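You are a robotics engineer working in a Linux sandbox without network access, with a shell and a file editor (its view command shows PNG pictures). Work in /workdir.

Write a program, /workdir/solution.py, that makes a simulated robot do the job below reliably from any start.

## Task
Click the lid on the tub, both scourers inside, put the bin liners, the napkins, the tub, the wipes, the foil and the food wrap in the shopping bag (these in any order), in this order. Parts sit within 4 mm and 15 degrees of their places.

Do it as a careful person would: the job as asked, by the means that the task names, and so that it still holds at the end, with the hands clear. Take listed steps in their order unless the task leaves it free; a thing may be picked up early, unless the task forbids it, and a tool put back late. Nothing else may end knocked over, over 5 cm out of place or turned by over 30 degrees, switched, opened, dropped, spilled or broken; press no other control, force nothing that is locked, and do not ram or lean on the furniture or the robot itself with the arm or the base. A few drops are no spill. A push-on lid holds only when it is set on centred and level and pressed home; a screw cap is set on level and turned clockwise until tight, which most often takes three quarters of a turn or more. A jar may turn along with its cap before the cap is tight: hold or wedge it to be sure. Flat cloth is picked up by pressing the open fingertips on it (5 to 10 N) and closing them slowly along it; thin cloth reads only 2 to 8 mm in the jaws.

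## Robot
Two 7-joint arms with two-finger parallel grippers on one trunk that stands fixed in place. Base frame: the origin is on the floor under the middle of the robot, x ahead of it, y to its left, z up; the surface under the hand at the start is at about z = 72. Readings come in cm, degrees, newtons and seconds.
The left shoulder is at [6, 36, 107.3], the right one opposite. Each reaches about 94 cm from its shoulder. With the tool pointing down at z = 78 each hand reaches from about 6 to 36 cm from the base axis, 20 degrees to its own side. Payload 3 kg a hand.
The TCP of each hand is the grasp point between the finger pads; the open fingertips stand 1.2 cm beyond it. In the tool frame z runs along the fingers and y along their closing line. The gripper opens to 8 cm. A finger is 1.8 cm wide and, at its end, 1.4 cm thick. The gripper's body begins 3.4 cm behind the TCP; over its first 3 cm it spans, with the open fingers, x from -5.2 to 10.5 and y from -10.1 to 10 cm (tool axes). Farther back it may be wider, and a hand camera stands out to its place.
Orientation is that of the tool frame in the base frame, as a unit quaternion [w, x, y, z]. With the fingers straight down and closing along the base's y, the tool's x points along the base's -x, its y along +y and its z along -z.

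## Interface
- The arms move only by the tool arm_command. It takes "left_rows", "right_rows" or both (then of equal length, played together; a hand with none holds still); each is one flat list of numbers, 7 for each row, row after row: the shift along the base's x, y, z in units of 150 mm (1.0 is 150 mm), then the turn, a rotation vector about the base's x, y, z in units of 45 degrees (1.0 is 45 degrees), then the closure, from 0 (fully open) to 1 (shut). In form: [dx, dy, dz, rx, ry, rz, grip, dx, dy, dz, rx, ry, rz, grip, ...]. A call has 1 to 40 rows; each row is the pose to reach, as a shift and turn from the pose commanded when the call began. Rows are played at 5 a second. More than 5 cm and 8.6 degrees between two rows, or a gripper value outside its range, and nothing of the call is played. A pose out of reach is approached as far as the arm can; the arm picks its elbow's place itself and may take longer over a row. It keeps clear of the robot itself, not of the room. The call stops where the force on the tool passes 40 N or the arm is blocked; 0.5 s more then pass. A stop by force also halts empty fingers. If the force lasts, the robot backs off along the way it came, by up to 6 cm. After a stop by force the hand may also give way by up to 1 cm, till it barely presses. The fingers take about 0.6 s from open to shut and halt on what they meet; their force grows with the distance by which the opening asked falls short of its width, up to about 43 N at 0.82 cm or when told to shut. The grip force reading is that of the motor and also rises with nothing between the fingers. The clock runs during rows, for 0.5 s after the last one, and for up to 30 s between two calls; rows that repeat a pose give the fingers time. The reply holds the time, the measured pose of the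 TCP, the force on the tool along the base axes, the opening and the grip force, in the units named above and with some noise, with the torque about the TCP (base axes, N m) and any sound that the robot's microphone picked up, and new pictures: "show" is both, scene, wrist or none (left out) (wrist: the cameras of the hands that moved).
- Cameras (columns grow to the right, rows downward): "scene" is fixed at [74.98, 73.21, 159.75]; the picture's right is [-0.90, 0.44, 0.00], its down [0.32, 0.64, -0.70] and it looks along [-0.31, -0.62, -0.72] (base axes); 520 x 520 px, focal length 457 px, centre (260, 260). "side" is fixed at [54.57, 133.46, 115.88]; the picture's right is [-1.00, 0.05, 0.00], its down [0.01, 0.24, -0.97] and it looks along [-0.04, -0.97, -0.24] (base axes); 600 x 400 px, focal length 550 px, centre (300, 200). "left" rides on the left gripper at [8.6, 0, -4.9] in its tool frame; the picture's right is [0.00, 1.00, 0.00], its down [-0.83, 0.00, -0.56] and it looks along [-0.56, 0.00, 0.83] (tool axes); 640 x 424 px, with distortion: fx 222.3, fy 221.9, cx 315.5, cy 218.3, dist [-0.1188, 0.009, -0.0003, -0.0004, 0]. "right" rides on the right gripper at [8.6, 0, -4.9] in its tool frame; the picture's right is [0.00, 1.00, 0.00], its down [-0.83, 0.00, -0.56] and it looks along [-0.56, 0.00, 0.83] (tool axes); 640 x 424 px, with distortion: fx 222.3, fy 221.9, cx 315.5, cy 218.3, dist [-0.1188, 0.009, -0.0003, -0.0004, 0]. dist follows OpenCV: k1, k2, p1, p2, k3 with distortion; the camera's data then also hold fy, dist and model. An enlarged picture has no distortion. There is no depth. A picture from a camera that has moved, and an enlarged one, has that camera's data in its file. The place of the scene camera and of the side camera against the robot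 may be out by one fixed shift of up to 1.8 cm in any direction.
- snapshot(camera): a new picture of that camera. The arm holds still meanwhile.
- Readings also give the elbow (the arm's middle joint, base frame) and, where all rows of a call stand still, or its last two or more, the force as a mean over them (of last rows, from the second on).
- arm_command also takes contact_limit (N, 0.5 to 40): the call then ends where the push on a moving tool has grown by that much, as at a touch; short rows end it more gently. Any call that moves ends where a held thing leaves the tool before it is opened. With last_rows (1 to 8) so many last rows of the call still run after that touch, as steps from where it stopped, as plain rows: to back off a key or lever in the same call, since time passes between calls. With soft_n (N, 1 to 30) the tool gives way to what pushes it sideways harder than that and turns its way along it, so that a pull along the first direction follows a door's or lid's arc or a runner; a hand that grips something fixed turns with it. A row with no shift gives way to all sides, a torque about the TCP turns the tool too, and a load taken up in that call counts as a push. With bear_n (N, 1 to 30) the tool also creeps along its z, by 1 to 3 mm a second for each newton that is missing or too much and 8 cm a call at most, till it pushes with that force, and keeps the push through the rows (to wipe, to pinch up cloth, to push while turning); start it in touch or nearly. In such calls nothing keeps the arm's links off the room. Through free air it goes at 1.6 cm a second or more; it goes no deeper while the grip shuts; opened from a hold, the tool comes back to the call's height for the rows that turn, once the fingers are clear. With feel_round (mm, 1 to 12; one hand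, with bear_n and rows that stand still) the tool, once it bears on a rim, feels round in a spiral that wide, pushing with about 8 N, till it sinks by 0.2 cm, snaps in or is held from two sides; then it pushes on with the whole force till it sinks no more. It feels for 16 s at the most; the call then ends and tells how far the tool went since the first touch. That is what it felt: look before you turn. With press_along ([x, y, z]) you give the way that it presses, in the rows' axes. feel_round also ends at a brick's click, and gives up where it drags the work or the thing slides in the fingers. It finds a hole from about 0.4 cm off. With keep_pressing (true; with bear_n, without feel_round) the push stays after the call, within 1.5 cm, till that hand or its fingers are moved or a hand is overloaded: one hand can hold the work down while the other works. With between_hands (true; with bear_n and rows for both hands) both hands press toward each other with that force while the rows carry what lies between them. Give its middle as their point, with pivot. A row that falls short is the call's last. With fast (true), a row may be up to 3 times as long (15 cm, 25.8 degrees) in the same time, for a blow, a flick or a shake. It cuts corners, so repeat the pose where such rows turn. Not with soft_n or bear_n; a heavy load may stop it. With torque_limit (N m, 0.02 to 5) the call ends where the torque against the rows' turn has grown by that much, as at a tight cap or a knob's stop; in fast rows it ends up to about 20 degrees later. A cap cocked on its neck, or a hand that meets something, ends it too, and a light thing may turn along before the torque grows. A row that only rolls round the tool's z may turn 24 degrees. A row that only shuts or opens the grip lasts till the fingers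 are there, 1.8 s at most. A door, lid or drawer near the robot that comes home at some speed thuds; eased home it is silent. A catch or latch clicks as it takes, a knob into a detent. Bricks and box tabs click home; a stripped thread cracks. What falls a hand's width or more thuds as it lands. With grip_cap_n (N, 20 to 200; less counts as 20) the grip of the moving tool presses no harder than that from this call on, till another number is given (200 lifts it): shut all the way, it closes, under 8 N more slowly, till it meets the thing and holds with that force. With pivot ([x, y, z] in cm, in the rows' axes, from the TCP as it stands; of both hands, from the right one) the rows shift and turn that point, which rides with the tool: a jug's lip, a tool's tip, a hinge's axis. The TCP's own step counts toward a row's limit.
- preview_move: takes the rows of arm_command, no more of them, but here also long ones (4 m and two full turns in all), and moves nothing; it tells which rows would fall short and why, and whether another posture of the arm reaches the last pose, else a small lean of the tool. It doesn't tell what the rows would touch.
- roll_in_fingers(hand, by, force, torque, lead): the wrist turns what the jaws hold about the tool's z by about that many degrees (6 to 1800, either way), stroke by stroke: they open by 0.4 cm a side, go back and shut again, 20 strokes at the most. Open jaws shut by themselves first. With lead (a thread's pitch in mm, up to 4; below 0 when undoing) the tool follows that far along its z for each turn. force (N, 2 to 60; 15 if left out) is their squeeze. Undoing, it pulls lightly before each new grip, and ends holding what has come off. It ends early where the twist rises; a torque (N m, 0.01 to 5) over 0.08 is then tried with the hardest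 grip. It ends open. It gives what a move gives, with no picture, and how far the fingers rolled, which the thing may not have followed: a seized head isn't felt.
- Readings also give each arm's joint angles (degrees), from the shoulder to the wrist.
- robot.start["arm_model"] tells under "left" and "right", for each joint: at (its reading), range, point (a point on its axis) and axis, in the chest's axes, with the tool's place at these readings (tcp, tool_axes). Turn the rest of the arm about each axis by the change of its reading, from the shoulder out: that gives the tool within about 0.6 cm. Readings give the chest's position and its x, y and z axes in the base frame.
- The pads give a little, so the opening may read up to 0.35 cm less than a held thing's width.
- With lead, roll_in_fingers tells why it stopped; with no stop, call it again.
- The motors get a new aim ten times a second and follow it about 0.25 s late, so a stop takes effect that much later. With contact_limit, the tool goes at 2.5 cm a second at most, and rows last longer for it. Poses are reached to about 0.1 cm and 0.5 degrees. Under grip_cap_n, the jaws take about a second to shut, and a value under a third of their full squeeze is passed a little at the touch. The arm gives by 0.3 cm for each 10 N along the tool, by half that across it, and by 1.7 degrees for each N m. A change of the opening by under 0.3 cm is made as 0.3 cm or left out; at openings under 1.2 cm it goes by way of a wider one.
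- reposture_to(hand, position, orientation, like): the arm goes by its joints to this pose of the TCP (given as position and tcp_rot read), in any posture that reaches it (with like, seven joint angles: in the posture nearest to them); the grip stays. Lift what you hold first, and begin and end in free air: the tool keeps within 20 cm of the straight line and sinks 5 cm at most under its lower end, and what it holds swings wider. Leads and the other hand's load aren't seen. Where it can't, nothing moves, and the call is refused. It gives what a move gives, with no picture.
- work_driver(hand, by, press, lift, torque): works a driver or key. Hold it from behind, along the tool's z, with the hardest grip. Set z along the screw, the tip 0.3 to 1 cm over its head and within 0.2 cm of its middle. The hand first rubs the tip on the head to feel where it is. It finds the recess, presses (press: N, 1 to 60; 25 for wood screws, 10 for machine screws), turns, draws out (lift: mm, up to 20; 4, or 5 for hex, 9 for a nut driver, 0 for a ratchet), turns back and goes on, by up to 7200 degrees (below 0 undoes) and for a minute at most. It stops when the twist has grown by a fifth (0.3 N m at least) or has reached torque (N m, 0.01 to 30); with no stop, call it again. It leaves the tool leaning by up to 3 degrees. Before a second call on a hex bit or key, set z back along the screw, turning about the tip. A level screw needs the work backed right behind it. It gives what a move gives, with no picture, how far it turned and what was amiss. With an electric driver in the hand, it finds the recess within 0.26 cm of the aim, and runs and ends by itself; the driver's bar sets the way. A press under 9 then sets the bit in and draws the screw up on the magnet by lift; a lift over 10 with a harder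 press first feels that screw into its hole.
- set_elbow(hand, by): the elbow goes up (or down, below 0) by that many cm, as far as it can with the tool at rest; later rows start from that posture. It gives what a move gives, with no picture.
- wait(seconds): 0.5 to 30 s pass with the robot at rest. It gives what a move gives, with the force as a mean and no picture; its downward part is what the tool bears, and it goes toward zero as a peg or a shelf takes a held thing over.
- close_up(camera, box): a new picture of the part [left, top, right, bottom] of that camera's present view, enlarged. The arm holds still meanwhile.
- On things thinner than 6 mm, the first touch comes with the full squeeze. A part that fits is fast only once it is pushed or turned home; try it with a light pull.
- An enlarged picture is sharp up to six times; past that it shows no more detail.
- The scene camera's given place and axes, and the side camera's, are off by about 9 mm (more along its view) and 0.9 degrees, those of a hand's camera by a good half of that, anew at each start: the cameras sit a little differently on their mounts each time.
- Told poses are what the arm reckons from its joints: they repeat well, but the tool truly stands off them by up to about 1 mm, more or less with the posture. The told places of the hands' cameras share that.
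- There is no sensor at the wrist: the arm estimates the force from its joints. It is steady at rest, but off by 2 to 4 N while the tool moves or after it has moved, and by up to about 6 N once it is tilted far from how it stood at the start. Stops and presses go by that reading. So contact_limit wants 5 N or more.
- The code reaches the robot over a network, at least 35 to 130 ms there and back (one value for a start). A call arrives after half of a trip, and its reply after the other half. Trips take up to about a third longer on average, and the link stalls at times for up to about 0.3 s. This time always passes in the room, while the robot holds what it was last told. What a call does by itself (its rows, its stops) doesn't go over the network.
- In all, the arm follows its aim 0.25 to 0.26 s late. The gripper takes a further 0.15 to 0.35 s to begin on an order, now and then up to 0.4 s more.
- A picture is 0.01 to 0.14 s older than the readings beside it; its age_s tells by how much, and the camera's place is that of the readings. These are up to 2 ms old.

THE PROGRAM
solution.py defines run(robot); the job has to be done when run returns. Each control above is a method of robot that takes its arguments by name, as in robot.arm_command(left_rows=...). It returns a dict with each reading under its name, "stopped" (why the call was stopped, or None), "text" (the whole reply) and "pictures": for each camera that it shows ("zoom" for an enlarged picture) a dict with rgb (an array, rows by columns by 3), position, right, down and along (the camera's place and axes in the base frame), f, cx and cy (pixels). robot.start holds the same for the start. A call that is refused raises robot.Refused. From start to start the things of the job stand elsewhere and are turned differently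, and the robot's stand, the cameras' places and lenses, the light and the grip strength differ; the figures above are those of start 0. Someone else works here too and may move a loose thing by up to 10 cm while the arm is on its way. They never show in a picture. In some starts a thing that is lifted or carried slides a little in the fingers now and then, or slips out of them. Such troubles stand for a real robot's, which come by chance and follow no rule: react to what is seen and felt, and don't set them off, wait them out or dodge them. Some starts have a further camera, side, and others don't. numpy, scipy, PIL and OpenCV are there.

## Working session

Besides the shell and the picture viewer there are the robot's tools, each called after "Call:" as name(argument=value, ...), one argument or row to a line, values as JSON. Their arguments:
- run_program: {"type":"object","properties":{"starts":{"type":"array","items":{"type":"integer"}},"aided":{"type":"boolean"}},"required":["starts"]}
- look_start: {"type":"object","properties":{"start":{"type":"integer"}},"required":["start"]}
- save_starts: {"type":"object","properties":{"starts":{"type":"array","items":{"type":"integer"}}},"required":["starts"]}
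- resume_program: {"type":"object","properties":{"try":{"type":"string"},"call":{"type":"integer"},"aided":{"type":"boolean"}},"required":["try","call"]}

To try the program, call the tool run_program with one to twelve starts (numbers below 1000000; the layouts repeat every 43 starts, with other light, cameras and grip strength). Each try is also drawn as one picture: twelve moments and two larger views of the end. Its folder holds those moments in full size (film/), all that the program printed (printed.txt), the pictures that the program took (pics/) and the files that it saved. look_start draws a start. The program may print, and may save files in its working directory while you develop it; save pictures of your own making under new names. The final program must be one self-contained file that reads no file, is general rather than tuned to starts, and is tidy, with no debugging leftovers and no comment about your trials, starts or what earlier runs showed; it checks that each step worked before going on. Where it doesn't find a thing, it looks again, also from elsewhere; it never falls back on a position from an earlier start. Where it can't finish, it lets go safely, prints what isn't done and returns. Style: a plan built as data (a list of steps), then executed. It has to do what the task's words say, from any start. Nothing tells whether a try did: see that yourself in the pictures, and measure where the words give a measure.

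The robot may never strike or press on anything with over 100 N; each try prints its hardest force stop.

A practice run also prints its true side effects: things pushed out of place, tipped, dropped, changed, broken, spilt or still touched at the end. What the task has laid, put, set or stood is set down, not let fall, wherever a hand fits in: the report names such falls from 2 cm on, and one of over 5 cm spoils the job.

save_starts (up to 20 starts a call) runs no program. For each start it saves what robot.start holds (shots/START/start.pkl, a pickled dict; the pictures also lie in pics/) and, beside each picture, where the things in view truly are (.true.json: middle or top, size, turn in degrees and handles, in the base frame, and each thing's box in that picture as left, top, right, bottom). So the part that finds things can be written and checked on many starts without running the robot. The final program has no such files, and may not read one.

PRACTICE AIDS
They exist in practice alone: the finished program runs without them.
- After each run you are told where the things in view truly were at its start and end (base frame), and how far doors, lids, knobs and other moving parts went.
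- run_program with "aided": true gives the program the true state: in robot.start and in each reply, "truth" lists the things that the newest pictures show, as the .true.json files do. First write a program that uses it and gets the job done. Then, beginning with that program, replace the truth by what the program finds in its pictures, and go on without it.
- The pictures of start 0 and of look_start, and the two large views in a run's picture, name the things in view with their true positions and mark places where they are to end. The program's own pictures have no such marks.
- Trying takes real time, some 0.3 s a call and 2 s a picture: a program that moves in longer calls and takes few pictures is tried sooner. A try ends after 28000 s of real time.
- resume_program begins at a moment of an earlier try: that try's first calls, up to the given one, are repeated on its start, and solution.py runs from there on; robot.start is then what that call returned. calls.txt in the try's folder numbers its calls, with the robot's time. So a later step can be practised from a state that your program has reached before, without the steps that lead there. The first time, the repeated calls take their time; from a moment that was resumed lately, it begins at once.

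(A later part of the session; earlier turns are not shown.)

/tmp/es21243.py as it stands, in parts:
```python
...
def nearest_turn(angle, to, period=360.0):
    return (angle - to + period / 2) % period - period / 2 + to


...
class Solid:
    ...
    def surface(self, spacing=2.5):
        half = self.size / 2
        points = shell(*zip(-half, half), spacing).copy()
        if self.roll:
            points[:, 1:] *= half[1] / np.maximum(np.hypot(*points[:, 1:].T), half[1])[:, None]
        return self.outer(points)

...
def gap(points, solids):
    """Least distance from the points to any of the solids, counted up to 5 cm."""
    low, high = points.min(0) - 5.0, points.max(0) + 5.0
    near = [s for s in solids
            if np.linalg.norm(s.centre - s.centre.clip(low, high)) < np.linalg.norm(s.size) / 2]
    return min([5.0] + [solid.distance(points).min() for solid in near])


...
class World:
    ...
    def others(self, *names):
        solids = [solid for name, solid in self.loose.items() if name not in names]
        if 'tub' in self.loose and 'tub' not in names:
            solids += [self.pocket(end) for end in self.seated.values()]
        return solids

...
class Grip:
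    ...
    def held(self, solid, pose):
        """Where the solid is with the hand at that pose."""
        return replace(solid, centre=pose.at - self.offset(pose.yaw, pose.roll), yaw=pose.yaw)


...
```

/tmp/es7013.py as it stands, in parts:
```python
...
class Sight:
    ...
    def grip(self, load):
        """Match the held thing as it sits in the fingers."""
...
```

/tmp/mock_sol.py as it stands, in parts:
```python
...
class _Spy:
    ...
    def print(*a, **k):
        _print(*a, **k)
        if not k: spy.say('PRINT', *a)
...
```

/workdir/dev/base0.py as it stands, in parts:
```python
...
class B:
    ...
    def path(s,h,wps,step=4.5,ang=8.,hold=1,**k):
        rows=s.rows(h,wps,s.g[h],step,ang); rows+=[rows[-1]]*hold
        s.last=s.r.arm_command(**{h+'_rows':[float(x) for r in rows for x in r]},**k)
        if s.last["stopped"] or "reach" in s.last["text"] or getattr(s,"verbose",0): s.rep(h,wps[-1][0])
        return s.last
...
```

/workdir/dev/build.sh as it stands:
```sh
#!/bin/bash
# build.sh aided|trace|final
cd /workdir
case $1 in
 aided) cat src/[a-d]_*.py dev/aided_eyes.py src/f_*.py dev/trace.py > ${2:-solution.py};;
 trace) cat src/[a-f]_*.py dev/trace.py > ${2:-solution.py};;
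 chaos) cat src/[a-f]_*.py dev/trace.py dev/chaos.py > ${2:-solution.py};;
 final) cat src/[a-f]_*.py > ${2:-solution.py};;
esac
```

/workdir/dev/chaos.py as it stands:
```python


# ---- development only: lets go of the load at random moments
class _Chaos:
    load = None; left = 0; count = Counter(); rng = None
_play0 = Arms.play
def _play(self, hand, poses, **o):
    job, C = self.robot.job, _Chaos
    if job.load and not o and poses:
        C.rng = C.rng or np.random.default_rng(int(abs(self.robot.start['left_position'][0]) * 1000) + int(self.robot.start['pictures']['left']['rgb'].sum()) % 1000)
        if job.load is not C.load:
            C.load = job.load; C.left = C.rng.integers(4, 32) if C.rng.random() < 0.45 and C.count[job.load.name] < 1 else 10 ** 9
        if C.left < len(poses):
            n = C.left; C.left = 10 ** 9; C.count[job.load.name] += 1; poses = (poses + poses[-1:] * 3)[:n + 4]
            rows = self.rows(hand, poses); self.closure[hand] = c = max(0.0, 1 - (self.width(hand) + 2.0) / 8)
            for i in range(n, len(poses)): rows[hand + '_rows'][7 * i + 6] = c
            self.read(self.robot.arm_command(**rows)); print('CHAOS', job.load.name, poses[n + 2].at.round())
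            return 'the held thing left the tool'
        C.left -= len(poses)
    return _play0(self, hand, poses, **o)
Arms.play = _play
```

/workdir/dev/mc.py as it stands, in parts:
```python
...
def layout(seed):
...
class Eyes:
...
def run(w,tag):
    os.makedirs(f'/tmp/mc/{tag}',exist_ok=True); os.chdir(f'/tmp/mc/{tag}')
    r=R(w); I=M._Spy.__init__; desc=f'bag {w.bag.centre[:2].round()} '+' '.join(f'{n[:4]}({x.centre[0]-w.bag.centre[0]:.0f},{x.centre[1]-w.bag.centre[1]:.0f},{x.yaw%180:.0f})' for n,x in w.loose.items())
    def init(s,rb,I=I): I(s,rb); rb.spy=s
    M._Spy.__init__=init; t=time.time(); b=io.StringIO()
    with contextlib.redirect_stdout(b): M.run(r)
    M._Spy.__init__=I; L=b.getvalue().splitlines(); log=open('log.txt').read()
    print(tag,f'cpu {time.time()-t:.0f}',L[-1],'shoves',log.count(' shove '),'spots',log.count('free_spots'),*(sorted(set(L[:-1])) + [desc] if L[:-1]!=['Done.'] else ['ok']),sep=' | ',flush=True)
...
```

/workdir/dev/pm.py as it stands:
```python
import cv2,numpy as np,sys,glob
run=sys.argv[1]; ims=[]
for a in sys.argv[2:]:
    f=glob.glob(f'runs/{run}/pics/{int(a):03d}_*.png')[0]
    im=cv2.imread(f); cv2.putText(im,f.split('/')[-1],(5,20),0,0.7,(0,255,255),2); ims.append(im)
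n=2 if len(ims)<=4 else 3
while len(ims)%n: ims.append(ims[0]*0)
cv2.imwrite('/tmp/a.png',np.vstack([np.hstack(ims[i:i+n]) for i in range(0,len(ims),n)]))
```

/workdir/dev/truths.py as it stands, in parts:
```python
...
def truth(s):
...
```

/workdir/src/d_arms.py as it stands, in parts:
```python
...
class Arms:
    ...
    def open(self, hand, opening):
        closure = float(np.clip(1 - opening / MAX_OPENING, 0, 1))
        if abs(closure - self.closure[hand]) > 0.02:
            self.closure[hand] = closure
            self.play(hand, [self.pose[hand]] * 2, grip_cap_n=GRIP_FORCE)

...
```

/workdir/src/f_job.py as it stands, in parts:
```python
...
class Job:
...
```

```bash
cd /workdir; cat dev/truths.py; cat dev/mc.py | head -70; python3 - <<'EOF'
import sys; sys.path.insert(0,'/workdir/dev')
from truths import truth
for q in truth(0): print({k:v for k,v in q.items() if k!='box'})
EOF
```

```text
import json,glob,pickle,os
import numpy as np
def truth(s):
    T={}
    for c in ['scene','left','right','side']:
        try: d=json.load(open(f'/workdir/shots/{s}/pics/000_{c}.true.json'))
        except: continue
        for t in d['things']:
            k=t['name']+(str(t['centre']) if 'scour' in t['name'] else '')
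            T[k]=t
    return list(T.values())
if __name__=='__main__':
  for s in range(30):
    T=truth(s)
    st=pickle.load(open(f'shots/{s}/start.pkl','rb'))
    b=[t for t in T if t['name']=='shopping bag'][0]
    o=np.array(b['centre'][:2])-[2.4,-4]
    print(s,'side' in st['pictures'],o.round(1),b['centre'][2],b['top_z'],' '.join(f"{t['name'][:5].strip() if t['name']!='tub lid' else 'lid'}({t['centre'][0]-o[0]:.0f},{t['centre'][1]-o[1]:.0f},{t['yaw']:.0f})" for t in sorted(T,key=lambda t:t['name']) if 'yaw' in t), len(T), set((t['name'],tuple(t['size'])) for t in T if 'size' in t)-set((t['name'],tuple(t['size'])) for t in truth(0) if 'size' in t))
# kinematic Monte Carlo of the planner on random layouts: mc.py first last
import sys,os,pickle,importlib.util,numpy as np,time,io,contextlib
sys.path.insert(0,'/workdir/dev')
from scipy.spatial.transform import Rotation as Rot
out=f'/tmp/mc_sol_{os.getpid()}.py'; os.system(f'/workdir/dev/build.sh trace {out}')
sp=importlib.util.spec_from_file_location('ms',out); M=importlib.util.module_from_spec(sp); sys.modules['ms']=M; sp.loader.exec_module(M); os.remove(out)
from dataclasses import replace
START=pickle.load(open('/workdir/shots/0/start.pkl','rb'))
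BAGS=[(52.4,-4),(42.4,-14),(62.4,6),(47.4,-9),(62.4,6),(47.4,-19),(52.4,-4),(47.4,-9),(47.4,1),(62.4,6),(42.4,36),(42.4,-14),(62.4,-4),(52.4,-4),(52.4,-4),(62.4,-4),(47.5,-29),(42.4,-44),(47.4,1),(57.4,1),(42.4,-4),(47.4,1),(42.4,-4),(47.4,-9),(52.4,-4),(47.4,1),(62.4,-14),(47.5,-29),(47.4,1),(52.4,6)]
def layout(seed):
    g=np.random.default_rng(seed); w=M.World(); b=np.array(BAGS[g.integers(30)])
    w.bag=replace(M.BAG.at(b[0]-.6,b[1],0.),doubt=.3); w.table=M.TABLE.at(b[0]+10.05,b[1],0.)
    L=((-16,33),(10,50),None)
    reg={'foil':((-12,-4),(-43,-25),0),'food wrap':((-5,6),(-45,-27),90),'wipes':((5,32),(-50,-28),None),'napkins':((8,33),(-32,-10),None),'tub':L,'lid':L,'bin liners':L,'first scourer':L,'second scourer':L}
    for n,(xs,ys,yw) in reg.items():
        for i in range(9999):
            yaw=g.uniform(-180,180) if yw is None or i>500 else 90+g.normal(0,7)+180*g.integers(2)
            s=replace(M.KINDS[n].at(b[0]+g.uniform(*xs),b[1]+g.uniform(*ys),yaw),doubt=.2)
            if w.on_table(s,1.0) and M.gap(s.surface(1.),w.others())>1.8 and M.gap(s.surface(1.),[w.bag])>(1.8 if seed<100 else 1.1) and min(np.linalg.norm((s.centre-x)[:2]) for x in M.SHOULDERS.values())<86: break
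        else: return layout(seed+100000)
        w.loose[n]=s
    return w
class Eyes:
    def __init__(s,robot,world,arms): s.w,s.arms,s.robot=world,arms,robot; vars(world).update(vars(robot._r.world)); s.folded=False; s.n=0
    def observe(s,hand,load=None,picture=None):
        w=s.w
        for n,x in list(w.loose.items()):
            if n in M.SCOURERS and 'tub' in w.loose:
                e=[e for e in (1,-1) if np.linalg.norm((w.pocket(e).centre-x.centre)[:2])<.5]
                if e: w.seated[n]=e[0]; del w.loose[n]; continue
            w.loose[n]=replace(x,doubt=.2)
        for n,x in list(w.packed.items()): w.packed[n]=replace(x,doubt=.2)
        w.bag=replace(w.bag,doubt=.3)
        if w.drooping is None: w.drooping=[] if s.robot._r.folded else [1]
        return s.arms.pose[hand].at
M.Eyes=Eyes
ha=M.Planner.handle_arc
def ha2(s,wall):
    r=ha(s,wall); s.arms.robot._r.folded=bool(r); return r
M.Planner.handle_arc=ha2
class R:
    class Refused(Exception): pass
    def __init__(s,world):
        s.start=START; s.world=world; s.folded=False; s.r={k:v for k,v in s.start.items() if k not in('pictures','truth')}; s.r['text']=''
    def preview_move(s,**k): return dict(text='ok')
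    def arm_command(s,**k):
        h='left' if 'left_rows' in k else 'right'; rows=np.reshape(k[h+'_rows'],(-1,7)); assert len(rows)<=40
        pp=np.vstack([[0]*3,rows[:,:3]*15]); assert np.linalg.norm(np.diff(pp,axis=0),axis=1).max()<5
        rr=Rot.from_rotvec(np.vstack([[0]*3,rows[:,3:6]*45]),degrees=True); assert np.degrees((rr[1:]*rr[:-1].inv()).magnitude()).max()<8.6
        r=dict(s.r); r[h+'_position']=list((np.array(r[h+'_position'])+pp[-1]).round(2)); w,x,y,z=r[h+'_tcp_rot']
        x,y,z,w=(rr[-1]*Rot.from_quat([x,y,z,w])).as_quat(); r[h+'_tcp_rot']=[w,x,y,z]; r['time']=round(r['time']+.2*len(rows)+.6,1)
        j=s.spy.job; r['text']='heard: snap' if k.get('contact_limit',0)>20 else ''; r['stopped']=None
        t=j.load.solid if j.load else min(j.world.loose.values(),key=lambda t:t.distance(r[h+'_position']),default=None)
        want=8*(1-rows[-1,6]); on=t is not None and (j.load or t.distance(r[h+'_position'])<.1) and want<t.size[1]
        r[h+'_grip_width']=t.size[1]-.1 if on else want; r[h+'_finger_force']=5*bool(on)
        r[h+'_position']=[float(v) for v in r[h+'_position']]; s.r=r; return r
def run(w,tag):
    os.makedirs(f'/tmp/mc/{tag}',exist_ok=True); os.chdir(f'/tmp/mc/{tag}')
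    r=R(w); I=M._Spy.__init__; desc=f'bag {w.bag.centre[:2].round()} '+' '.join(f'{n[:4]}({x.centre[0]-w.bag.centre[0]:.0f},{x.centre[1]-w.bag.centre[1]:.0f},{x.yaw%180:.0f})' for n,x in w.loose.items())
    def init(s,rb,I=I): I(s,rb); rb.spy=s
    M._Spy.__init__=init; t=time.time(); b=io.StringIO()
    with contextlib.redirect_stdout(b): M.run(r)
    M._Spy.__init__=I; L=b.getvalue().splitlines(); log=open('log.txt').read()
    print(tag,f'cpu {time.time()-t:.0f}',L[-1],'shoves',log.count(' shove '),'spots',log.count('free_spots'),*(sorted(set(L[:-1])) + [desc] if L[:-1]!=['Done.'] else ['ok']),sep=' | ',flush=True)
if __name__=='__main__':
    for n in (range(int(sys.argv[1]),int(sys.argv[2])) if len(sys.argv)==3 else map(int,sys.argv[2:])): run(layout(n),n)
{'name': 'tub', 'centre': [80.4, 26.1, 73.0], 'size': [10.8, 5.8, 2.1], 'yaw': -14.0, 'tilt': 0, 'foot_top_z': [72.0, 74.1]}
{'name': 'steel scourer', 'centre': [61.0, 21.6, 73.7], 'size': [4.2, 4.2, 3.4], 'yaw': 110.0, 'tilt': 0, 'foot_top_z': [72.0, 75.4]}
{'name': 'steel scourer', 'centre': [43.3, 30.6, 73.7], 'size': [4.2, 4.2, 3.4], 'yaw': 65.0, 'tilt': 0, 'foot_top_z': [72.0, 75.4]}
{'name': 'tub lid', 'centre': [59.6, 31.8, 73.4], 'size': [10.8, 5.8, 2.9], 'yaw': -167.0, 'tilt': 0, 'foot_top_z': [72.0, 74.9]}
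{'name': 'bin liners', 'centre': [46.6, 45.4, 74.6], 'size': [5.2, 5.2, 8.5], 'yaw': 151.0, 'tilt': 90, 'foot_top_z': [72.0, 77.2]}
{'name': 'shopping bag', 'centre': [52.4, -4.0, 79.2], 'corners': [[40.7, 12.0, 72.0], [40.7, -20.0, 72.0], [76.0, -9.0, 87.2], [75.6, 1.2, 86.4]], 'top_z': 90.0}
{'name': 'napkins', 'centre': [78.6, -22.7, 74.1], 'size': [11.0, 5.6, 4.2], 'yaw': -133.0, 'tilt': 0, 'foot_top_z': [72.0, 76.2]}
{'name': 'wipes', 'centre': [70.1, -43.5, 73.6], 'size': [5.9, 12.7, 3.3], 'yaw': -162.0, 'tilt': 0, 'foot_top_z': [72.0, 75.3]}
{'name': 'foil', 'centre': [40.5, -36.4, 74.1], 'size': [21.5, 4.2, 4.2], 'yaw': 93.0, 'tilt': 0, 'foot_top_z': [72.0, 76.2]}
{'name': 'food wrap', 'centre': [52.7, -37.4, 74.1], 'size': [4.2, 21.0, 4.2], 'yaw': 159.0, 'tilt': 0, 'foot_top_z': [72.0, 76.2]}
```

```bash
cd /workdir; cat > dev/mc2.py <<'EOF'
import sys; sys.path.insert(0,'/workdir/dev')
import mc, numpy as np
M=mc.M
mc.Eyes.has_moved=lambda s,h,n: False
mc.Eyes.sees_lid_in_hand=lambda s,h: False
d=M.Job.descend
def d2(s,way,name):
    so=s.world.loose[name]; skew=M.nearest_turn(way.end.yaw-so.yaw,0,180)
    if name not in M.SCOURERS and abs(skew)>5:
        sq=way.grip.held(so,way.end).surface(1.0)
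        print(f'ASKEW {name} {skew:.0f} c{way.cost:.0f} bag {M.gap(sq,[s.world.bag]):.1f} oth {M.gap(sq,s.world.others(name)):.1f}')
    return d(s,way,name)
M.Job.descend=d2
for n in range(int(sys.argv[1]),int(sys.argv[2])): mc.run(mc.layout(n),n)
EOF
export OMP_NUM_THREADS=1; (timeout 550 python3 dev/mc2.py 100 140 > /tmp/mcA.txt 2>&1 &); timeout 550 python3 dev/mc2.py 140 180 > /tmp/mcB.txt 2>&1; sleep 5; cat /tmp/mcA.txt /tmp/mcB.txt | sed 's/| bag \[.*//' | cut -c1-220 | grep -v "| ok" ; wc -l /tmp/mc[AB].txt
```

```text
110 | cpu 50 | end 336.2 | shoves | 0 | spots | 1 | ASKEW napkins 24 c8 bag 2.5 oth 5.0 | Done. 
111 | cpu 19 | end 333.0 | shoves | 0 | spots | 1 | ASKEW tub -24 c6 bag 5.0 oth 1.1 | Done. 
114 | cpu 38 | end 364.2 | shoves | 1 | spots | 2 | ASKEW lid -24 c10 bag 2.4 oth -1.3 | Done. 
127 | cpu 35 | end 382.0 | shoves | 1 | spots | 3 | ASKEW napkins -12 c13 bag 5.0 oth 5.0 | ASKEW wipes -12 c5 bag 5.0 oth 5.0 | Done. 
142 | cpu 27 | end 356.4 | shoves | 0 | spots | 1 | ASKEW napkins 24 c9 bag -1.4 oth 5.0 | Done. 
145 | cpu 22 | end 345.6 | shoves | 0 | spots | 1 | ASKEW napkins 12 c5 bag 2.8 oth 5.0 | Done. 
146 | cpu 32 | end 371.2 | shoves | 1 | spots | 2 | ASKEW napkins 12 c6 bag 5.0 oth 5.0 | Done. 
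148 | cpu 34 | end 357.8 | shoves | 0 | spots | 2 | ASKEW bin liners -24 c6 bag 0.2 oth 5.0 | Done. 
159 | cpu 39 | end 379.2 | shoves | 2 | spots | 2 | ASKEW lid 24 c13 bag 5.0 oth 5.0 | Done. 
  28 /tmp/mcA.txt
  24 /tmp/mcB.txt
  52 total
```

Call:
run_program(
  starts=[1036,1037,1038,1039,1040,1041,1042,1043,1044,1045,1046,1047],
)

```text
start 1036: the program ran to its end; ended at 451 s after 350 calls; force stops 0; side effects: none; picture: runs/107_start1036/film.png
truly, at the start (base frame, cm): tub middle [55.8, 50.6, 73.0], turned -84.0 degrees; steel scourer middle [49.6, 40.9, 73.7], turned 81.0 degrees; steel scourer middle [62.9, 31.6, 73.7], turned 46.0 degrees; tub lid middle [75.4, 38.5, 73.4], turned 140.0 degrees; bin liners middle [89.0, 30.6, 74.6], turned -171.0 degrees; shopping bag middle [62.4, 6.0, 79.2]; napkins middle [70.4, -21.5, 74.1], turned -71.0 degrees; wipes middle [81.6, -22.3, 73.6], turned 168.0 degrees; foil middle [51.3, -33.9, 74.1], turned -91.0 degrees; food wrap middle [57.8, -30.5, 74.1], turned 1.0 degrees
truly, at the end (base frame, cm): tub middle [63.5, 5.0, 81.1], turned 45.0 degrees; steel scourer middle [65.2, 6.4, 82.3], turned 126.0 degrees; steel scourer middle [61.7, 3.0, 81.9], turned -177.0 degrees; tub lid middle [63.5, 4.8, 82.9], turned -135.0 degrees; bin liners middle [59.7, 13.5, 74.6], turned -47.0 degrees; shopping bag middle [61.9, 6.0, 79.3]; napkins middle [65.6, 8.7, 78.3]; wipes middle [62.5, 1.1, 77.8]; foil middle [61.0, 7.9, 74.1], turned -138.0 degrees; food wrap middle [61.9, 0.3, 74.2], turned 129.0 degrees
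Done.

start 1037: the program ran to its end; ended at 535 s after 414 calls; force stops 0; side effects: none; picture: runs/107_start1037/film.png
truly, at the start (base frame, cm): tub middle [54.8, 8.0, 73.0], turned 171.0 degrees; steel scourer middle [39.6, 21.2, 73.7], turned -36.0 degrees; steel scourer middle [42.4, 2.8, 73.7], turned 129.0 degrees; tub lid middle [71.2, 0.6, 73.4], turned -81.0 degrees; bin liners middle [60.9, 20.7, 74.6], turned 100.0 degrees; shopping bag middle [47.4, -19.0, 79.2]; napkins middle [79.0, -40.6, 74.1], turned -5.0 degrees; wipes middle [65.0, -68.8, 73.6], turned -122.0 degrees; foil middle [36.6, -47.1, 74.1], turned 95.0 degrees; food wrap middle [47.7, -46.6, 74.1], turned -176.0 degrees
truly, at the end (base frame, cm): tub middle [49.1, -19.3, 81.1], turned -141.0 degrees; steel scourer middle [47.2, -21.1, 81.9], turned 5.0 degrees; steel scourer middle [51.0, -18.0, 82.2], turned 72.0 degrees; tub lid middle [49.1, -19.5, 82.9], turned 39.0 degrees; bin liners middle [44.0, -10.7, 74.6], turned -46.0 degrees; shopping bag middle [46.7, -18.9, 79.3]; napkins middle [51.2, -15.1, 78.3]; wipes middle [47.6, -23.4, 77.8]; foil middle [47.1, -17.9, 74.1], turned -137.0 degrees; food wrap middle [47.0, -25.7, 74.2], turned -51.0 degrees
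Setback: the right hand stopped: stopped in row 6 (right hand): the held thing left the tool; the commanded pose is now the measured one
Done.

start 1038: the program ran to its end; ended at 454 s after 367 calls; force stops 0; side effects: none; picture: runs/107_start1038/film.png
truly, at the start (base frame, cm): tub middle [61.2, 35.8, 73.0], turned -105.0 degrees; steel scourer middle [49.5, 42.2, 73.7], turned 87.0 degrees; steel scourer middle [40.9, 20.8, 73.7], turned -34.0 degrees; tub lid middle [52.8, 21.4, 73.4], turned 94.0 degrees; bin liners middle [79.1, 16.4, 74.6], turned 158.0 degrees; shopping bag middle [52.4, -4.0, 79.2]; napkins middle [72.3, -30.2, 74.1], turned -130.0 degrees; wipes middle [69.3, -47.3, 73.6], turned -128.0 degrees; foil middle [41.6, -31.6, 74.1], turned -100.0 degrees; food wrap middle [50.7, -33.5, 74.1], turned 179.0 degrees
truly, at the end (base frame, cm): tub middle [53.3, -4.5, 81.0], turned -139.0 degrees; steel scourer middle [55.3, -3.2, 82.2], turned 74.0 degrees; steel scourer middle [51.5, -6.3, 81.9], turned -102.0 degrees; tub lid middle [53.4, -4.7, 82.8], turned 41.0 degrees; bin liners middle [48.9, 4.6, 74.6], turned -45.0 degrees; shopping bag middle [51.6, -3.8, 79.3]; napkins middle [55.5, -0.2, 78.3]; wipes middle [51.9, -8.4, 77.8]; foil middle [51.4, -2.5, 74.1], turned -139.0 degrees; food wrap middle [52.8, -10.9, 74.2], turned 129.0 degrees
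Setback: the left hand stopped: stopped in row 3 (left hand): the held thing left the tool; the commanded pose is now the measured one
Done.

start 1039: the program ran to its end; ended at 440 s after 352 calls; force stops 0; side effects: none; picture: runs/107_start1039/film.png
truly, at the start (base frame, cm): tub middle [39.6, 16.6, 73.0], turned 133.0 degrees; steel scourer middle [39.3, 40.6, 73.7], turned 142.0 degrees; steel scourer middle [51.7, 19.4, 73.7], turned -32.0 degrees; tub lid middle [64.1, 24.3, 73.4], turned -30.0 degrees; bin liners middle [70.2, 10.3, 74.6], turned 49.0 degrees; shopping bag middle [47.4, -9.0, 79.2]; napkins middle [72.4, -26.4, 74.1], turned 104.0 degrees; wipes middle [57.4, -50.0, 73.6], turned -111.0 degrees; foil middle [36.5, -38.9, 74.1], turned -92.0 degrees; food wrap middle [46.1, -40.9, 74.1], turned 2.0 degrees
truly, at the end (base frame, cm): tub middle [46.3, -11.1, 80.9], turned 43.0 degrees; steel scourer middle [47.9, -9.7, 82.2], turned 9.0 degrees; steel scourer middle [44.4, -13.1, 81.7], turned -103.0 degrees; tub lid middle [46.2, -11.3, 82.7], turned -137.0 degrees; bin liners middle [43.8, -0.9, 74.6], turned -46.0 degrees; shopping bag middle [46.7, -9.0, 79.3]; napkins middle [50.9, -6.6, 78.3]; wipes middle [47.5, -14.2, 77.8]; foil middle [46.7, -8.2, 74.2], turned -138.0 degrees; food wrap middle [47.0, -15.7, 74.2], turned 129.0 degrees
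Done.

start 1040: the program ran to its end; ended at 442 s after 362 calls; force stops 0; side effects: none; picture: runs/107_start1040/film.png
truly, at the start (base frame, cm): tub middle [43.8, 28.5, 73.0], turned -180.0 degrees; steel scourer middle [61.2, 23.3, 73.7], turned 29.0 degrees; steel scourer middle [33.4, 42.9, 73.7], turned -146.0 degrees; tub lid middle [50.0, 41.0, 73.4], turned -89.0 degrees; bin liners middle [63.7, 40.8, 74.6], turned -56.0 degrees; shopping bag middle [47.4, 1.0, 79.2]; napkins middle [73.8, -14.0, 74.1], turned 51.0 degrees; wipes middle [55.9, -36.6, 73.6], turned -34.0 degrees; foil middle [36.2, -40.2, 74.1], turned -85.0 degrees; food wrap middle [43.9, -29.5, 74.1], turned -177.0 degrees
truly, at the end (base frame, cm): tub middle [48.7, 0.0, 81.0], turned -144.0 degrees; steel scourer middle [50.7, 1.2, 82.2], turned -23.0 degrees; steel scourer middle [46.7, -1.7, 81.9], turned -111.0 degrees; tub lid middle [48.8, -0.2, 82.8], turned -144.0 degrees; bin liners middle [42.7, 9.9, 74.6], turned 135.0 degrees; shopping bag middle [46.7, 1.0, 79.3]; napkins middle [49.9, 4.3, 78.3]; wipes middle [47.0, -3.6, 77.8]; foil middle [46.3, 2.0, 74.1], turned 42.0 degrees; food wrap middle [47.3, -5.8, 74.2], turned 129.0 degrees
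Done.

start 1041: the program ran to its end; ended at 572 s after 440 calls; force stops 0; side effects: none; picture: runs/107_start1041/film.png
truly, at the start (base frame, cm): tub middle [59.1, 35.0, 73.0], turned 86.0 degrees; steel scourer middle [50.5, 34.7, 73.7], turned 117.0 degrees; steel scourer middle [73.4, 34.6, 73.7], turned 67.0 degrees; tub lid middle [79.2, 24.3, 73.4], turned 144.0 degrees; bin liners middle [62.4, 54.9, 74.6], turned 70.0 degrees; shopping bag middle [62.4, 6.0, 79.2]; napkins middle [89.2, -13.8, 74.1], turned -95.0 degrees; wipes middle [67.0, -30.4, 73.6], turned 85.0 degrees; foil middle [61.7, -18.8, 74.1], turned 1.0 degrees; food wrap middle [68.4, -41.2, 74.1], turned 98.0 degrees
truly, at the end (base frame, cm): tub middle [63.6, 5.1, 81.0], turned -140.0 degrees; steel scourer middle [61.7, 3.3, 81.8], turned -16.0 degrees; steel scourer middle [65.5, 6.5, 82.2], turned 14.0 degrees; tub lid middle [63.6, 4.9, 82.9], turned -140.0 degrees; bin liners middle [57.5, 15.1, 74.6], turned 133.0 degrees; shopping bag middle [61.8, 6.1, 79.3]; napkins middle [65.1, 10.0, 78.3]; wipes middle [62.2, 1.3, 77.8]; foil middle [61.8, 7.1, 74.2], turned 43.0 degrees; food wrap middle [62.4, -1.6, 74.2], turned 129.0 degrees
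Done.

start 1042: the program ran to its end; ended at 495 s after 397 calls; force stops 0; side effects: none; picture: runs/107_start1042/film.png
truly, at the start (base frame, cm): tub middle [38.6, 65.8, 73.0], turned -15.0 degrees; steel scourer middle [50.7, 73.0, 73.7], turned 163.0 degrees; steel scourer middle [41.0, 56.9, 73.7], turned 24.0 degrees; tub lid middle [63.4, 48.4, 73.4], turned 69.0 degrees; bin liners middle [61.7, 77.6, 74.6], turned 129.0 degrees; shopping bag middle [42.4, 36.0, 79.2]; napkins middle [65.8, 6.9, 74.1], turned 78.0 degrees; wipes middle [53.5, 6.9, 73.6], turned 171.0 degrees; foil middle [31.5, 3.5, 74.1], turned -91.0 degrees; food wrap middle [43.9, 1.0, 74.1], turned -1.0 degrees
truly, at the end (base frame, cm): tub middle [44.0, 35.0, 81.0], turned 38.0 degrees; steel scourer middle [46.0, 36.2, 82.2], turned -154.0 degrees; steel scourer middle [42.1, 33.2, 81.9], turned 159.0 degrees; tub lid middle [44.1, 34.8, 83.0], turned 38.0 degrees; bin liners middle [38.8, 44.2, 74.6], turned -46.0 degrees; shopping bag middle [41.7, 36.0, 79.3]; napkins middle [45.5, 38.9, 78.3]; wipes middle [42.1, 31.3, 77.8]; foil middle [41.4, 37.1, 74.2], turned -138.0 degrees; food wrap middle [42.2, 29.0, 74.2], turned 129.0 degrees
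Setback: the place of the foil has changed
Done.

start 1043: the program ran to its end; ended at 735 s after 595 calls; force stops 0; side effects: none; picture: runs/107_start1043/film.png
truly, at the start (base frame, cm): tub middle [35.8, 16.4, 73.0], turned -168.0 degrees; steel scourer middle [38.3, 34.2, 73.7], turned -141.0 degrees; steel scourer middle [34.5, 25.0, 73.7], turned -17.0 degrees; tub lid middle [61.0, 26.4, 73.4], turned -79.0 degrees; bin liners middle [52.0, 7.9, 74.6], turned 161.0 degrees; shopping bag middle [42.4, -14.0, 79.2]; napkins middle [58.1, -28.5, 74.1], turned -96.0 degrees; wipes middle [70.3, -48.7, 73.6], turned 159.0 degrees; foil middle [31.5, -57.0, 74.1], turned 85.0 degrees; food wrap middle [40.3, -43.2, 74.1], turned 169.0 degrees
truly, at the end (base frame, cm): tub middle [37.8, -13.4, 77.3], turned 15.0 degrees; steel scourer middle [39.5, -11.5, 78.3], turned 8.0 degrees; steel scourer middle [35.4, -12.5, 75.8], turned -96.0 degrees; tub lid middle [37.3, -11.3, 77.4], turned -167.0 degrees; bin liners middle [36.7, -4.4, 74.6], turned 133.0 degrees; shopping bag middle [41.7, -13.9, 79.3]; napkins middle [45.1, -7.9, 74.1]; wipes middle [41.4, -17.8, 75.9]; foil middle [31.9, -56.2, 74.1], turned 90.0 degrees; food wrap middle [42.6, -21.7, 74.2], turned 128.0 degrees
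Setback: the lid slipped out
Setback: the foil slipped out
Setback: there is no way into the bag for the foil in this grip
Setback: there is no way into the bag for the foil in this grip
Setback: the right arm does not unwind
Setback: the right hand stopped: stopped in row 3 (right hand): the held thing left the tool; the commanded pose is now the measured one
Setback: no hand can take the napkins to its place
Setback: no hand can take the napkins to its place
Set down in the bag, but not to be made out there: the closed tub
Setback: no sign of the closed tub on the table
Setback: no sign of the closed tub on the table
Setback: no sign of the closed tub on the table
Setback: no sign of the closed tub on the table
Setback: no sign of the closed tub on the table
Setback: no sign of the closed tub on the table
Setback: no sign of the closed tub on the table
Setback: no sign of the closed tub on the table
Setback: no sign of the closed tub on the table
Not done: click the lid home; bag the foil

start 1044: the program ran to its end; ended at 600 s after 460 calls; force stops 0; side effects: none; picture: runs/107_start1044/film.png
truly, at the start (base frame, cm): tub middle [69.3, 23.3, 73.0], turned -108.0 degrees; steel scourer middle [50.6, 34.2, 73.7], turned 61.0 degrees; steel scourer middle [52.4, 19.6, 73.7], turned 50.0 degrees; tub lid middle [64.0, 38.0, 73.4], turned -130.0 degrees; bin liners middle [80.4, 18.5, 74.6], turned 107.0 degrees; shopping bag middle [62.4, -4.0, 79.2]; napkins middle [85.0, -24.5, 74.1], turned 144.0 degrees; wipes middle [84.2, -50.7, 73.6], turned 31.0 degrees; foil middle [52.6, -41.1, 74.1], turned -95.0 degrees; food wrap middle [60.5, -41.2, 74.1], turned -174.0 degrees
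truly, at the end (base frame, cm): tub middle [63.9, -5.0, 81.1], turned 38.0 degrees; steel scourer middle [65.7, -3.7, 82.3], turned -143.0 degrees; steel scourer middle [61.8, -6.7, 81.9], turned -153.0 degrees; tub lid middle [63.9, -5.2, 82.9], turned 38.0 degrees; bin liners middle [59.3, 4.0, 74.6], turned -46.0 degrees; shopping bag middle [61.4, -3.6, 79.3]; napkins middle [66.8, -1.2, 78.3]; wipes middle [62.2, -8.1, 77.8]; foil middle [61.7, -3.1, 74.2], turned -139.0 degrees; food wrap middle [62.3, -10.5, 74.2], turned 128.0 degrees
Setback: there is no way into the bag for the napkins in this grip
Done.

start 1045: the program ran to its end; ended at 566 s after 413 calls; force stops 0; side effects: none; picture: runs/107_start1045/film.png
truly, at the start (base frame, cm): tub middle [55.5, 19.7, 73.0], turned -29.0 degrees; steel scourer middle [41.7, 16.4, 73.7], turned 20.0 degrees; steel scourer middle [56.0, 39.9, 73.7], turned -85.0 degrees; tub lid middle [45.2, 33.5, 73.4], turned -9.0 degrees; bin liners middle [75.2, 20.1, 74.6], turned -157.0 degrees; shopping bag middle [52.4, -4.0, 79.2]; napkins middle [67.8, -33.1, 74.1], turned -118.0 degrees; wipes middle [65.3, -49.1, 73.6], turned 130.0 degrees; foil middle [42.1, -40.0, 74.1], turned -93.0 degrees; food wrap middle [52.5, -39.9, 74.1], turned -167.0 degrees
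truly, at the end (base frame, cm): tub middle [53.5, -5.0, 81.1], turned 41.0 degrees; steel scourer middle [55.4, -3.7, 82.3], turned 143.0 degrees; steel scourer middle [51.7, -6.9, 82.0], turned 53.0 degrees; tub lid middle [53.5, -5.2, 82.9], turned 41.0 degrees; bin liners middle [49.3, 3.1, 74.6], turned -46.0 degrees; shopping bag middle [51.7, -3.9, 79.3]; napkins middle [55.2, -1.4, 78.3]; wipes middle [52.5, -8.9, 77.8]; foil middle [51.8, -3.2, 74.2], turned -138.0 degrees; food wrap middle [52.7, -11.0, 74.2], turned -51.0 degrees
Setback: no sign of the second scourer on the table
Done.

start 1046: the program ran to its end; ended at 564 s after 439 calls; force stops 0; side effects: none; picture: runs/107_start1046/film.png
truly, at the start (base frame, cm): tub middle [69.6, 9.3, 73.0], turned 56.0 degrees; steel scourer middle [49.4, 32.4, 73.7], turned -153.0 degrees; steel scourer middle [40.4, 15.7, 73.7], turned 147.0 degrees; tub lid middle [68.8, 24.9, 73.4], turned -34.0 degrees; bin liners middle [47.9, 22.5, 74.6], turned -2.0 degrees; shopping bag middle [52.4, -4.0, 79.2]; napkins middle [72.3, -21.6, 74.1], turned -153.0 degrees; wipes middle [68.7, -40.5, 73.6], turned 156.0 degrees; foil middle [43.0, -40.6, 74.1], turned -81.0 degrees; food wrap middle [50.7, -37.7, 74.1], turned -180.0 degrees
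truly, at the end (base frame, cm): tub middle [53.8, -5.1, 81.1], turned -141.0 degrees; steel scourer middle [55.6, -3.8, 82.2], turned 5.0 degrees; steel scourer middle [51.9, -6.8, 81.9], turned 37.0 degrees; tub lid middle [53.8, -5.3, 82.8], turned 39.0 degrees; bin liners middle [49.6, 3.5, 74.6], turned -48.0 degrees; shopping bag middle [51.7, -3.9, 79.3]; napkins middle [56.5, -1.4, 78.2]; wipes middle [52.2, -8.4, 77.8]; foil middle [51.6, -3.0, 74.1], turned 42.0 degrees; food wrap middle [52.1, -10.8, 74.2], turned 129.0 degrees
Done.

start 1047: the program ran to its end; ended at 519 s after 396 calls; force stops 0; side effects: none; picture: runs/107_start1047/film.png
truly, at the start (base frame, cm): tub middle [68.2, 35.7, 73.0], turned -47.0 degrees; steel scourer middle [74.6, 23.5, 73.7], turned 7.0 degrees; steel scourer middle [51.2, 21.6, 73.7], turned 28.0 degrees; tub lid middle [55.0, 35.9, 73.4], turned 0.0 degrees; bin liners middle [61.9, 20.5, 74.6], turned -36.0 degrees; shopping bag middle [62.4, -4.0, 79.2]; napkins middle [85.1, -22.2, 74.1], turned 40.0 degrees; wipes middle [91.0, -37.6, 73.6], turned 77.0 degrees; foil middle [50.7, -36.5, 74.1], turned -97.0 degrees; food wrap middle [59.4, -32.5, 74.1], turned 178.0 degrees
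truly, at the end (base frame, cm): tub middle [60.9, -0.9, 79.1], turned 44.0 degrees; steel scourer middle [61.8, 1.7, 79.0], turned 33.0 degrees; steel scourer middle [58.3, -1.7, 79.0], turned 37.0 degrees; tub lid middle [59.6, 0.4, 79.1], turned 44.0 degrees; bin liners middle [58.5, 4.1, 74.6], turned -46.0 degrees; shopping bag middle [61.6, -3.8, 79.3]; napkins middle [65.3, -4.7, 74.8]; wipes middle [65.8, -15.9, 74.8]; foil middle [60.1, -2.1, 74.1], turned -139.0 degrees; food wrap middle [62.6, -11.8, 74.2], turned 125.0 degrees
Setback: the right hand stopped: stopped in row 6 (right hand): the held thing left the tool; the commanded pose is now the measured one
Set down in the bag, but not to be made out there: the napkins
Set down in the bag, but not to be made out there: the closed tub
Done.
```

View /workdir/runs/107_start1043/film.png

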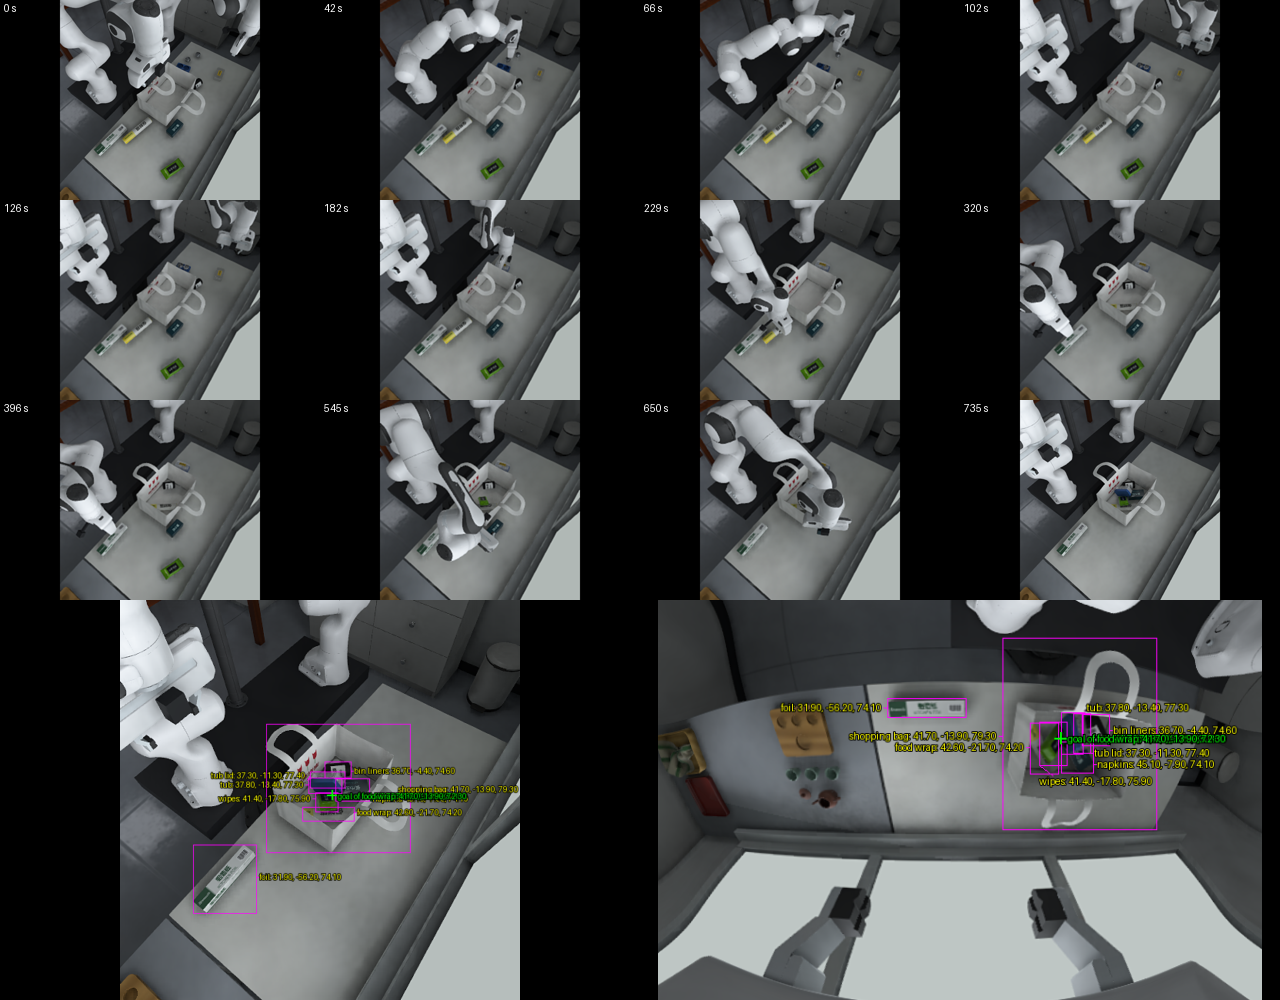

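```bash
cd /workdir; for s in 1043 1047; do python3 - <<EOF
import glob,re
calls=[l.split() for l in open('runs/107_start$s/calls.txt')]
snaps=[c for c in calls if c[3]=='snapshot']
pics=sorted(p.split('/')[-1] for p in glob.glob('runs/107_start$s/pics/*.png'))[4:]
print($s,len(snaps),len(pics))
print(' '.join(f"{p[:3]}{p[4]}=#{c[0]}@{float(c[1]):.0f}" for p,c in zip(pics,snaps) if float(c[1])>270))
EOF
done; cat dev/resume.py
```

```text
1043 114 114
239l=#206@272 243l=#210@274 247l=#214@277 253l=#220@282 262l=#228@295 272l=#237@308 275l=#240@311 283r=#247@322 287r=#251@324 293r=#257@328 301r=#264@341 304r=#267@346 308r=#271@350 312r=#275@353 327r=#289@368 331r=#293@371 334r=#296@373 343r=#304@383 346r=#307@387 349r=#310@391 354r=#314@396 358r=#318@400 377r=#337@417 381r=#340@419 385r=#344@422 388r=#347@424 396r=#355@434 399r=#358@438 403r=#361@441 407r=#365@446 411r=#369@450 417r=#375@456 421r=#379@459 425r=#383@462 439r=#396@479 442r=#399@483 446r=#403@488 451r=#407@491 456r=#412@493 466r=#422@509 476r=#431@521 479r=#434@524 482r=#437@528 488r=#442@545 492r=#446@548 498r=#452@553 506r=#460@564 514r=#468@574 520r=#473@586 524r=#477@589 529r=#482@591 538r=#491@603 546r=#499@612 549r=#501@617 550r=#502@620 554r=#506@630 558r=#510@632 575r=#526@659 584r=#535@673 587r=#538@675 592r=#543@680 596r=#547@682 602r=#552@684 611r=#561@701 619r=#569@709 621r=#571@710 624r=#574@713 627r=#577@714 630r=#580@720 634r=#583@723 636r=#585@726 637r=#586@726 638r=#587@727 639r=#588@728 641r=#590@733 642r=#591@734 643r=#592@734 644r=#593@734 645r=#594@734
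1047 70 70
245r=#210@279 249r=#214@282 253r=#218@285 259r=#224@290 269r=#233@302 272r=#236@308 277r=#240@314 281r=#244@317 295r=#257@335 305r=#266@348 308r=#269@354 313r=#274@362 318r=#278@364 323r=#283@369 332r=#292@383 342r=#301@396 345r=#304@398 351r=#309@406 355r=#313@409 360r=#318@413 370r=#327@426 378r=#335@439 381r=#338@442 384r=#341@445 388r=#344@451 391r=#347@456 398l=#354@466 402l=#358@468 407l=#363@471 417l=#372@485 425l=#380@495 427l=#382@496 430l=#385@500 434l=#388@502 438l=#392@510 441l=#395@514
# resume.py RUN_START CALL ['python code run before the plan, with job'] [until-step-title]: builds solution.py that goes on from that shot
import sys,os,pickle,numpy as np
d,k=sys.argv[1],int(sys.argv[2]); code=sys.argv[3] if len(sys.argv)>3 else 'pass'; until=sys.argv[4] if len(sys.argv)>4 else None
S=pickle.load(open(f"/workdir/runs/{d.replace('_','_start')}/shots.pkl",'rb')); s=[x for x in S if x['n']<=k][-1]
s={a:b for a,b in s.items() if a not in('truth','cam')}; s['mounts']={x['hand']:x['mount'] for x in S if 'mount' in x}
os.system('/workdir/dev/build.sh trace')
body='\n'.join('        '+l for l in code.split('\n'))
open('/workdir/solution.py','a').write(f'''
_S = _pickle.loads({pickle.dumps(s)!r})
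def _run(robot):
    job = Job(robot); w = job.world; s = _S; robot.job = job; robot.step = 'resume'
    w.table = Solid(**s['table']); w.bag = Solid(**s['bag']); w.loose = {{n: Solid(**x) for n, x in s['loose'].items()}}; w.seated = dict(s['seated']); w.covered = s['covered']
    for n, x in s['packed'].items(): w.pack(n, Solid(**x))
    if w.covered and 'lid' not in w.loose: job.arms.sounds = ['snap']
    w.drooping = [] if w.packed else None
    job.arms.working = hand = s['hand']; arms = job.arms
    for h, m in s['mounts'].items(): job.eyes.mountings[h] = [m] * 5
    arms.closure[hand] = 1 - arms.width(hand) / 8
    if s['load']:
        n = s['load'][0]; job.load = Load(n, KINDS[n].at(0, 0, 0), Grip(**s['load'][1]))
        arms.closure[hand] = 1.0 if KINDS[n].squeeze is None else 1 - (KINDS[n].size[1] - KINDS[n].squeeze) / 8
    def drop(x, y, yaw=None, z=98.0):
        p = arms.pose[hand]; arms.go(hand, p.level_with(98.0))
        arms.go(hand, replace(p, at=w.bag.outer([x, y, z - w.bag.centre[2]]), yaw=p.yaw if yaw is None else nearest_turn(yaw, p.yaw, 180)))
        arms.open(hand, 8.0); arms.go(hand, arms.pose[hand].level_with(99.0)); job.attempt(Job.recover)
    if True:
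{body}
    plan = PLAN if not {until!r} else PLAN[:1 + [x.title for x in PLAN].index({until!r})]
    undone = job.carry_out(plan)
    job.attempt(Job.withdraw)
    print('Not done: ' + '; '.join(step.title for step in undone) if undone else 'Done.')
''')
print('resume at',s['n'],s['step'],'load',s['load'])
```

```bash
cd /workdir; dev/build.sh trace
```

```text
(no output)
```

Call:
run_program(
  starts=[1043,1047],
  aided=true,
)

```text
start 1043: the program ran to its end; ended at 516 s after 403 calls; force stops 0; side effects: none; picture: runs/108_start1043/film.png
truly, at the start (base frame, cm): tub middle [35.8, 16.4, 73.0], turned -168.0 degrees; steel scourer middle [38.3, 34.2, 73.7], turned -141.0 degrees; steel scourer middle [34.5, 25.0, 73.7], turned -17.0 degrees; tub lid middle [61.0, 26.4, 73.4], turned -79.0 degrees; bin liners middle [52.0, 7.9, 74.6], turned 161.0 degrees; shopping bag middle [42.4, -14.0, 79.2]; napkins middle [58.1, -28.5, 74.1], turned -96.0 degrees; wipes middle [70.3, -48.7, 73.6], turned 159.0 degrees; foil middle [31.5, -57.0, 74.1], turned 85.0 degrees; food wrap middle [40.3, -43.2, 74.1], turned 169.0 degrees
truly, at the end (base frame, cm): tub middle [43.8, -14.8, 81.0], turned -141.0 degrees; steel scourer middle [45.7, -13.5, 82.2], turned -101.0 degrees; steel scourer middle [41.9, -16.6, 81.9], turned 28.0 degrees; tub lid middle [43.9, -15.0, 82.8], turned -141.0 degrees; bin liners middle [36.5, -4.4, 74.6], turned 133.0 degrees; shopping bag middle [41.8, -14.2, 79.3]; napkins middle [45.4, -10.7, 78.3]; wipes middle [42.5, -18.6, 77.8]; foil middle [41.3, -13.0, 74.1], turned 42.0 degrees; food wrap middle [42.4, -21.3, 74.2], turned 129.0 degrees
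Setback: the place of the foil has changed
Done.
end 516.3

start 1047: the program ran to its end; ended at 521 s after 404 calls; force stops 0; side effects: none; picture: runs/108_start1047/film.png
truly, at the start (base frame, cm): tub middle [68.2, 35.7, 73.0], turned -47.0 degrees; steel scourer middle [74.6, 23.5, 73.7], turned 7.0 degrees; steel scourer middle [51.2, 21.6, 73.7], turned 28.0 degrees; tub lid middle [55.0, 35.9, 73.4], turned 0.0 degrees; bin liners middle [61.9, 20.5, 74.6], turned -36.0 degrees; shopping bag middle [62.4, -4.0, 79.2]; napkins middle [85.1, -22.2, 74.1], turned 40.0 degrees; wipes middle [91.0, -37.6, 73.6], turned 77.0 degrees; foil middle [50.7, -36.5, 74.1], turned -97.0 degrees; food wrap middle [59.4, -32.5, 74.1], turned 178.0 degrees
truly, at the end (base frame, cm): tub middle [63.7, -4.7, 81.0], turned 43.0 degrees; steel scourer middle [65.5, -3.3, 82.2], turned 102.0 degrees; steel scourer middle [62.0, -6.7, 81.9], turned 100.0 degrees; tub lid middle [63.7, -4.9, 82.8], turned 44.0 degrees; bin liners middle [58.7, 3.9, 74.6], turned -46.0 degrees; shopping bag middle [61.8, -3.9, 79.3]; napkins middle [65.1, -0.8, 78.3]; wipes middle [62.3, -8.4, 77.8]; foil middle [61.1, -2.5, 74.2], turned -138.0 degrees; food wrap middle [62.1, -11.0, 74.2], turned 128.0 degrees
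Setback: the foil slipped out
Done.
end 521.2
```

```bash
cd /workdir; python3 dev/pm.py 107_start1047 313 332 342 345 351 378 381 425 441; python3 -c "
import cv2; im=cv2.imread('/tmp/a.png'); cv2.imwrite('/tmp/a.png',cv2.resize(im,None,fx=.75,fy=.75,interpolation=cv2.INTER_AREA))"; sed -n '240,312p' runs/107_start1043/calls.txt | awk '{printf "%s@%s:%s ", $1,$2,substr($4,1,4)}'
```

```text
240@310.7:snap 241@311.4:prev 242@311.5:prev 243@316.8:arm_ 244@316.9:prev 245@320.2:arm_ 246@321.8:arm_ 247@321.9:snap 248@322.6:prev 249@322.6:prev 250@324.4:arm_ 251@324.4:snap 252@324.9:prev 253@324.9:prev 254@325.7:arm_ 255@327.2:arm_ 256@328.4:arm_ 257@328.5:snap 258@331.5:arm_ 259@334.9:arm_ 260@336.0:arm_ 261@337.4:arm_ 262@339.7:arm_ 263@341.1:arm_ 264@341.2:snap 265@342.1:prev 266@345.8:arm_ 267@345.9:snap 268@346.5:prev 269@346.5:prev 270@349.5:arm_ 271@349.6:snap 272@350.3:prev 273@350.4:prev 274@352.9:arm_ 275@352.9:snap 276@353.4:prev 277@353.5:prev 278@354.2:arm_ 279@355.8:arm_ 280@357.0:arm_ 281@359.9:arm_ 282@363.1:arm_ 283@364.2:arm_ 284@365.4:arm_ 285@365.5:prev 286@365.6:prev 287@367.0:prev 288@367.9:arm_ 289@368.0:snap 290@368.9:prev 291@369.1:prev 292@370.8:arm_ 293@370.9:snap 294@371.4:prev 295@373.1:arm_ 296@373.2:snap 297@373.9:prev 298@374.7:arm_ 299@376.5:arm_ 300@379.1:arm_ 301@380.4:arm_ 302@381.8:arm_ 303@383.0:arm_ 304@383.0:snap 305@385.5:arm_ 306@386.9:arm_ 307@386.9:snap 308@387.7:prev 309@391.4:arm_ 310@391.4:snap 311@392.6:prev 312@392.7:prev 
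```

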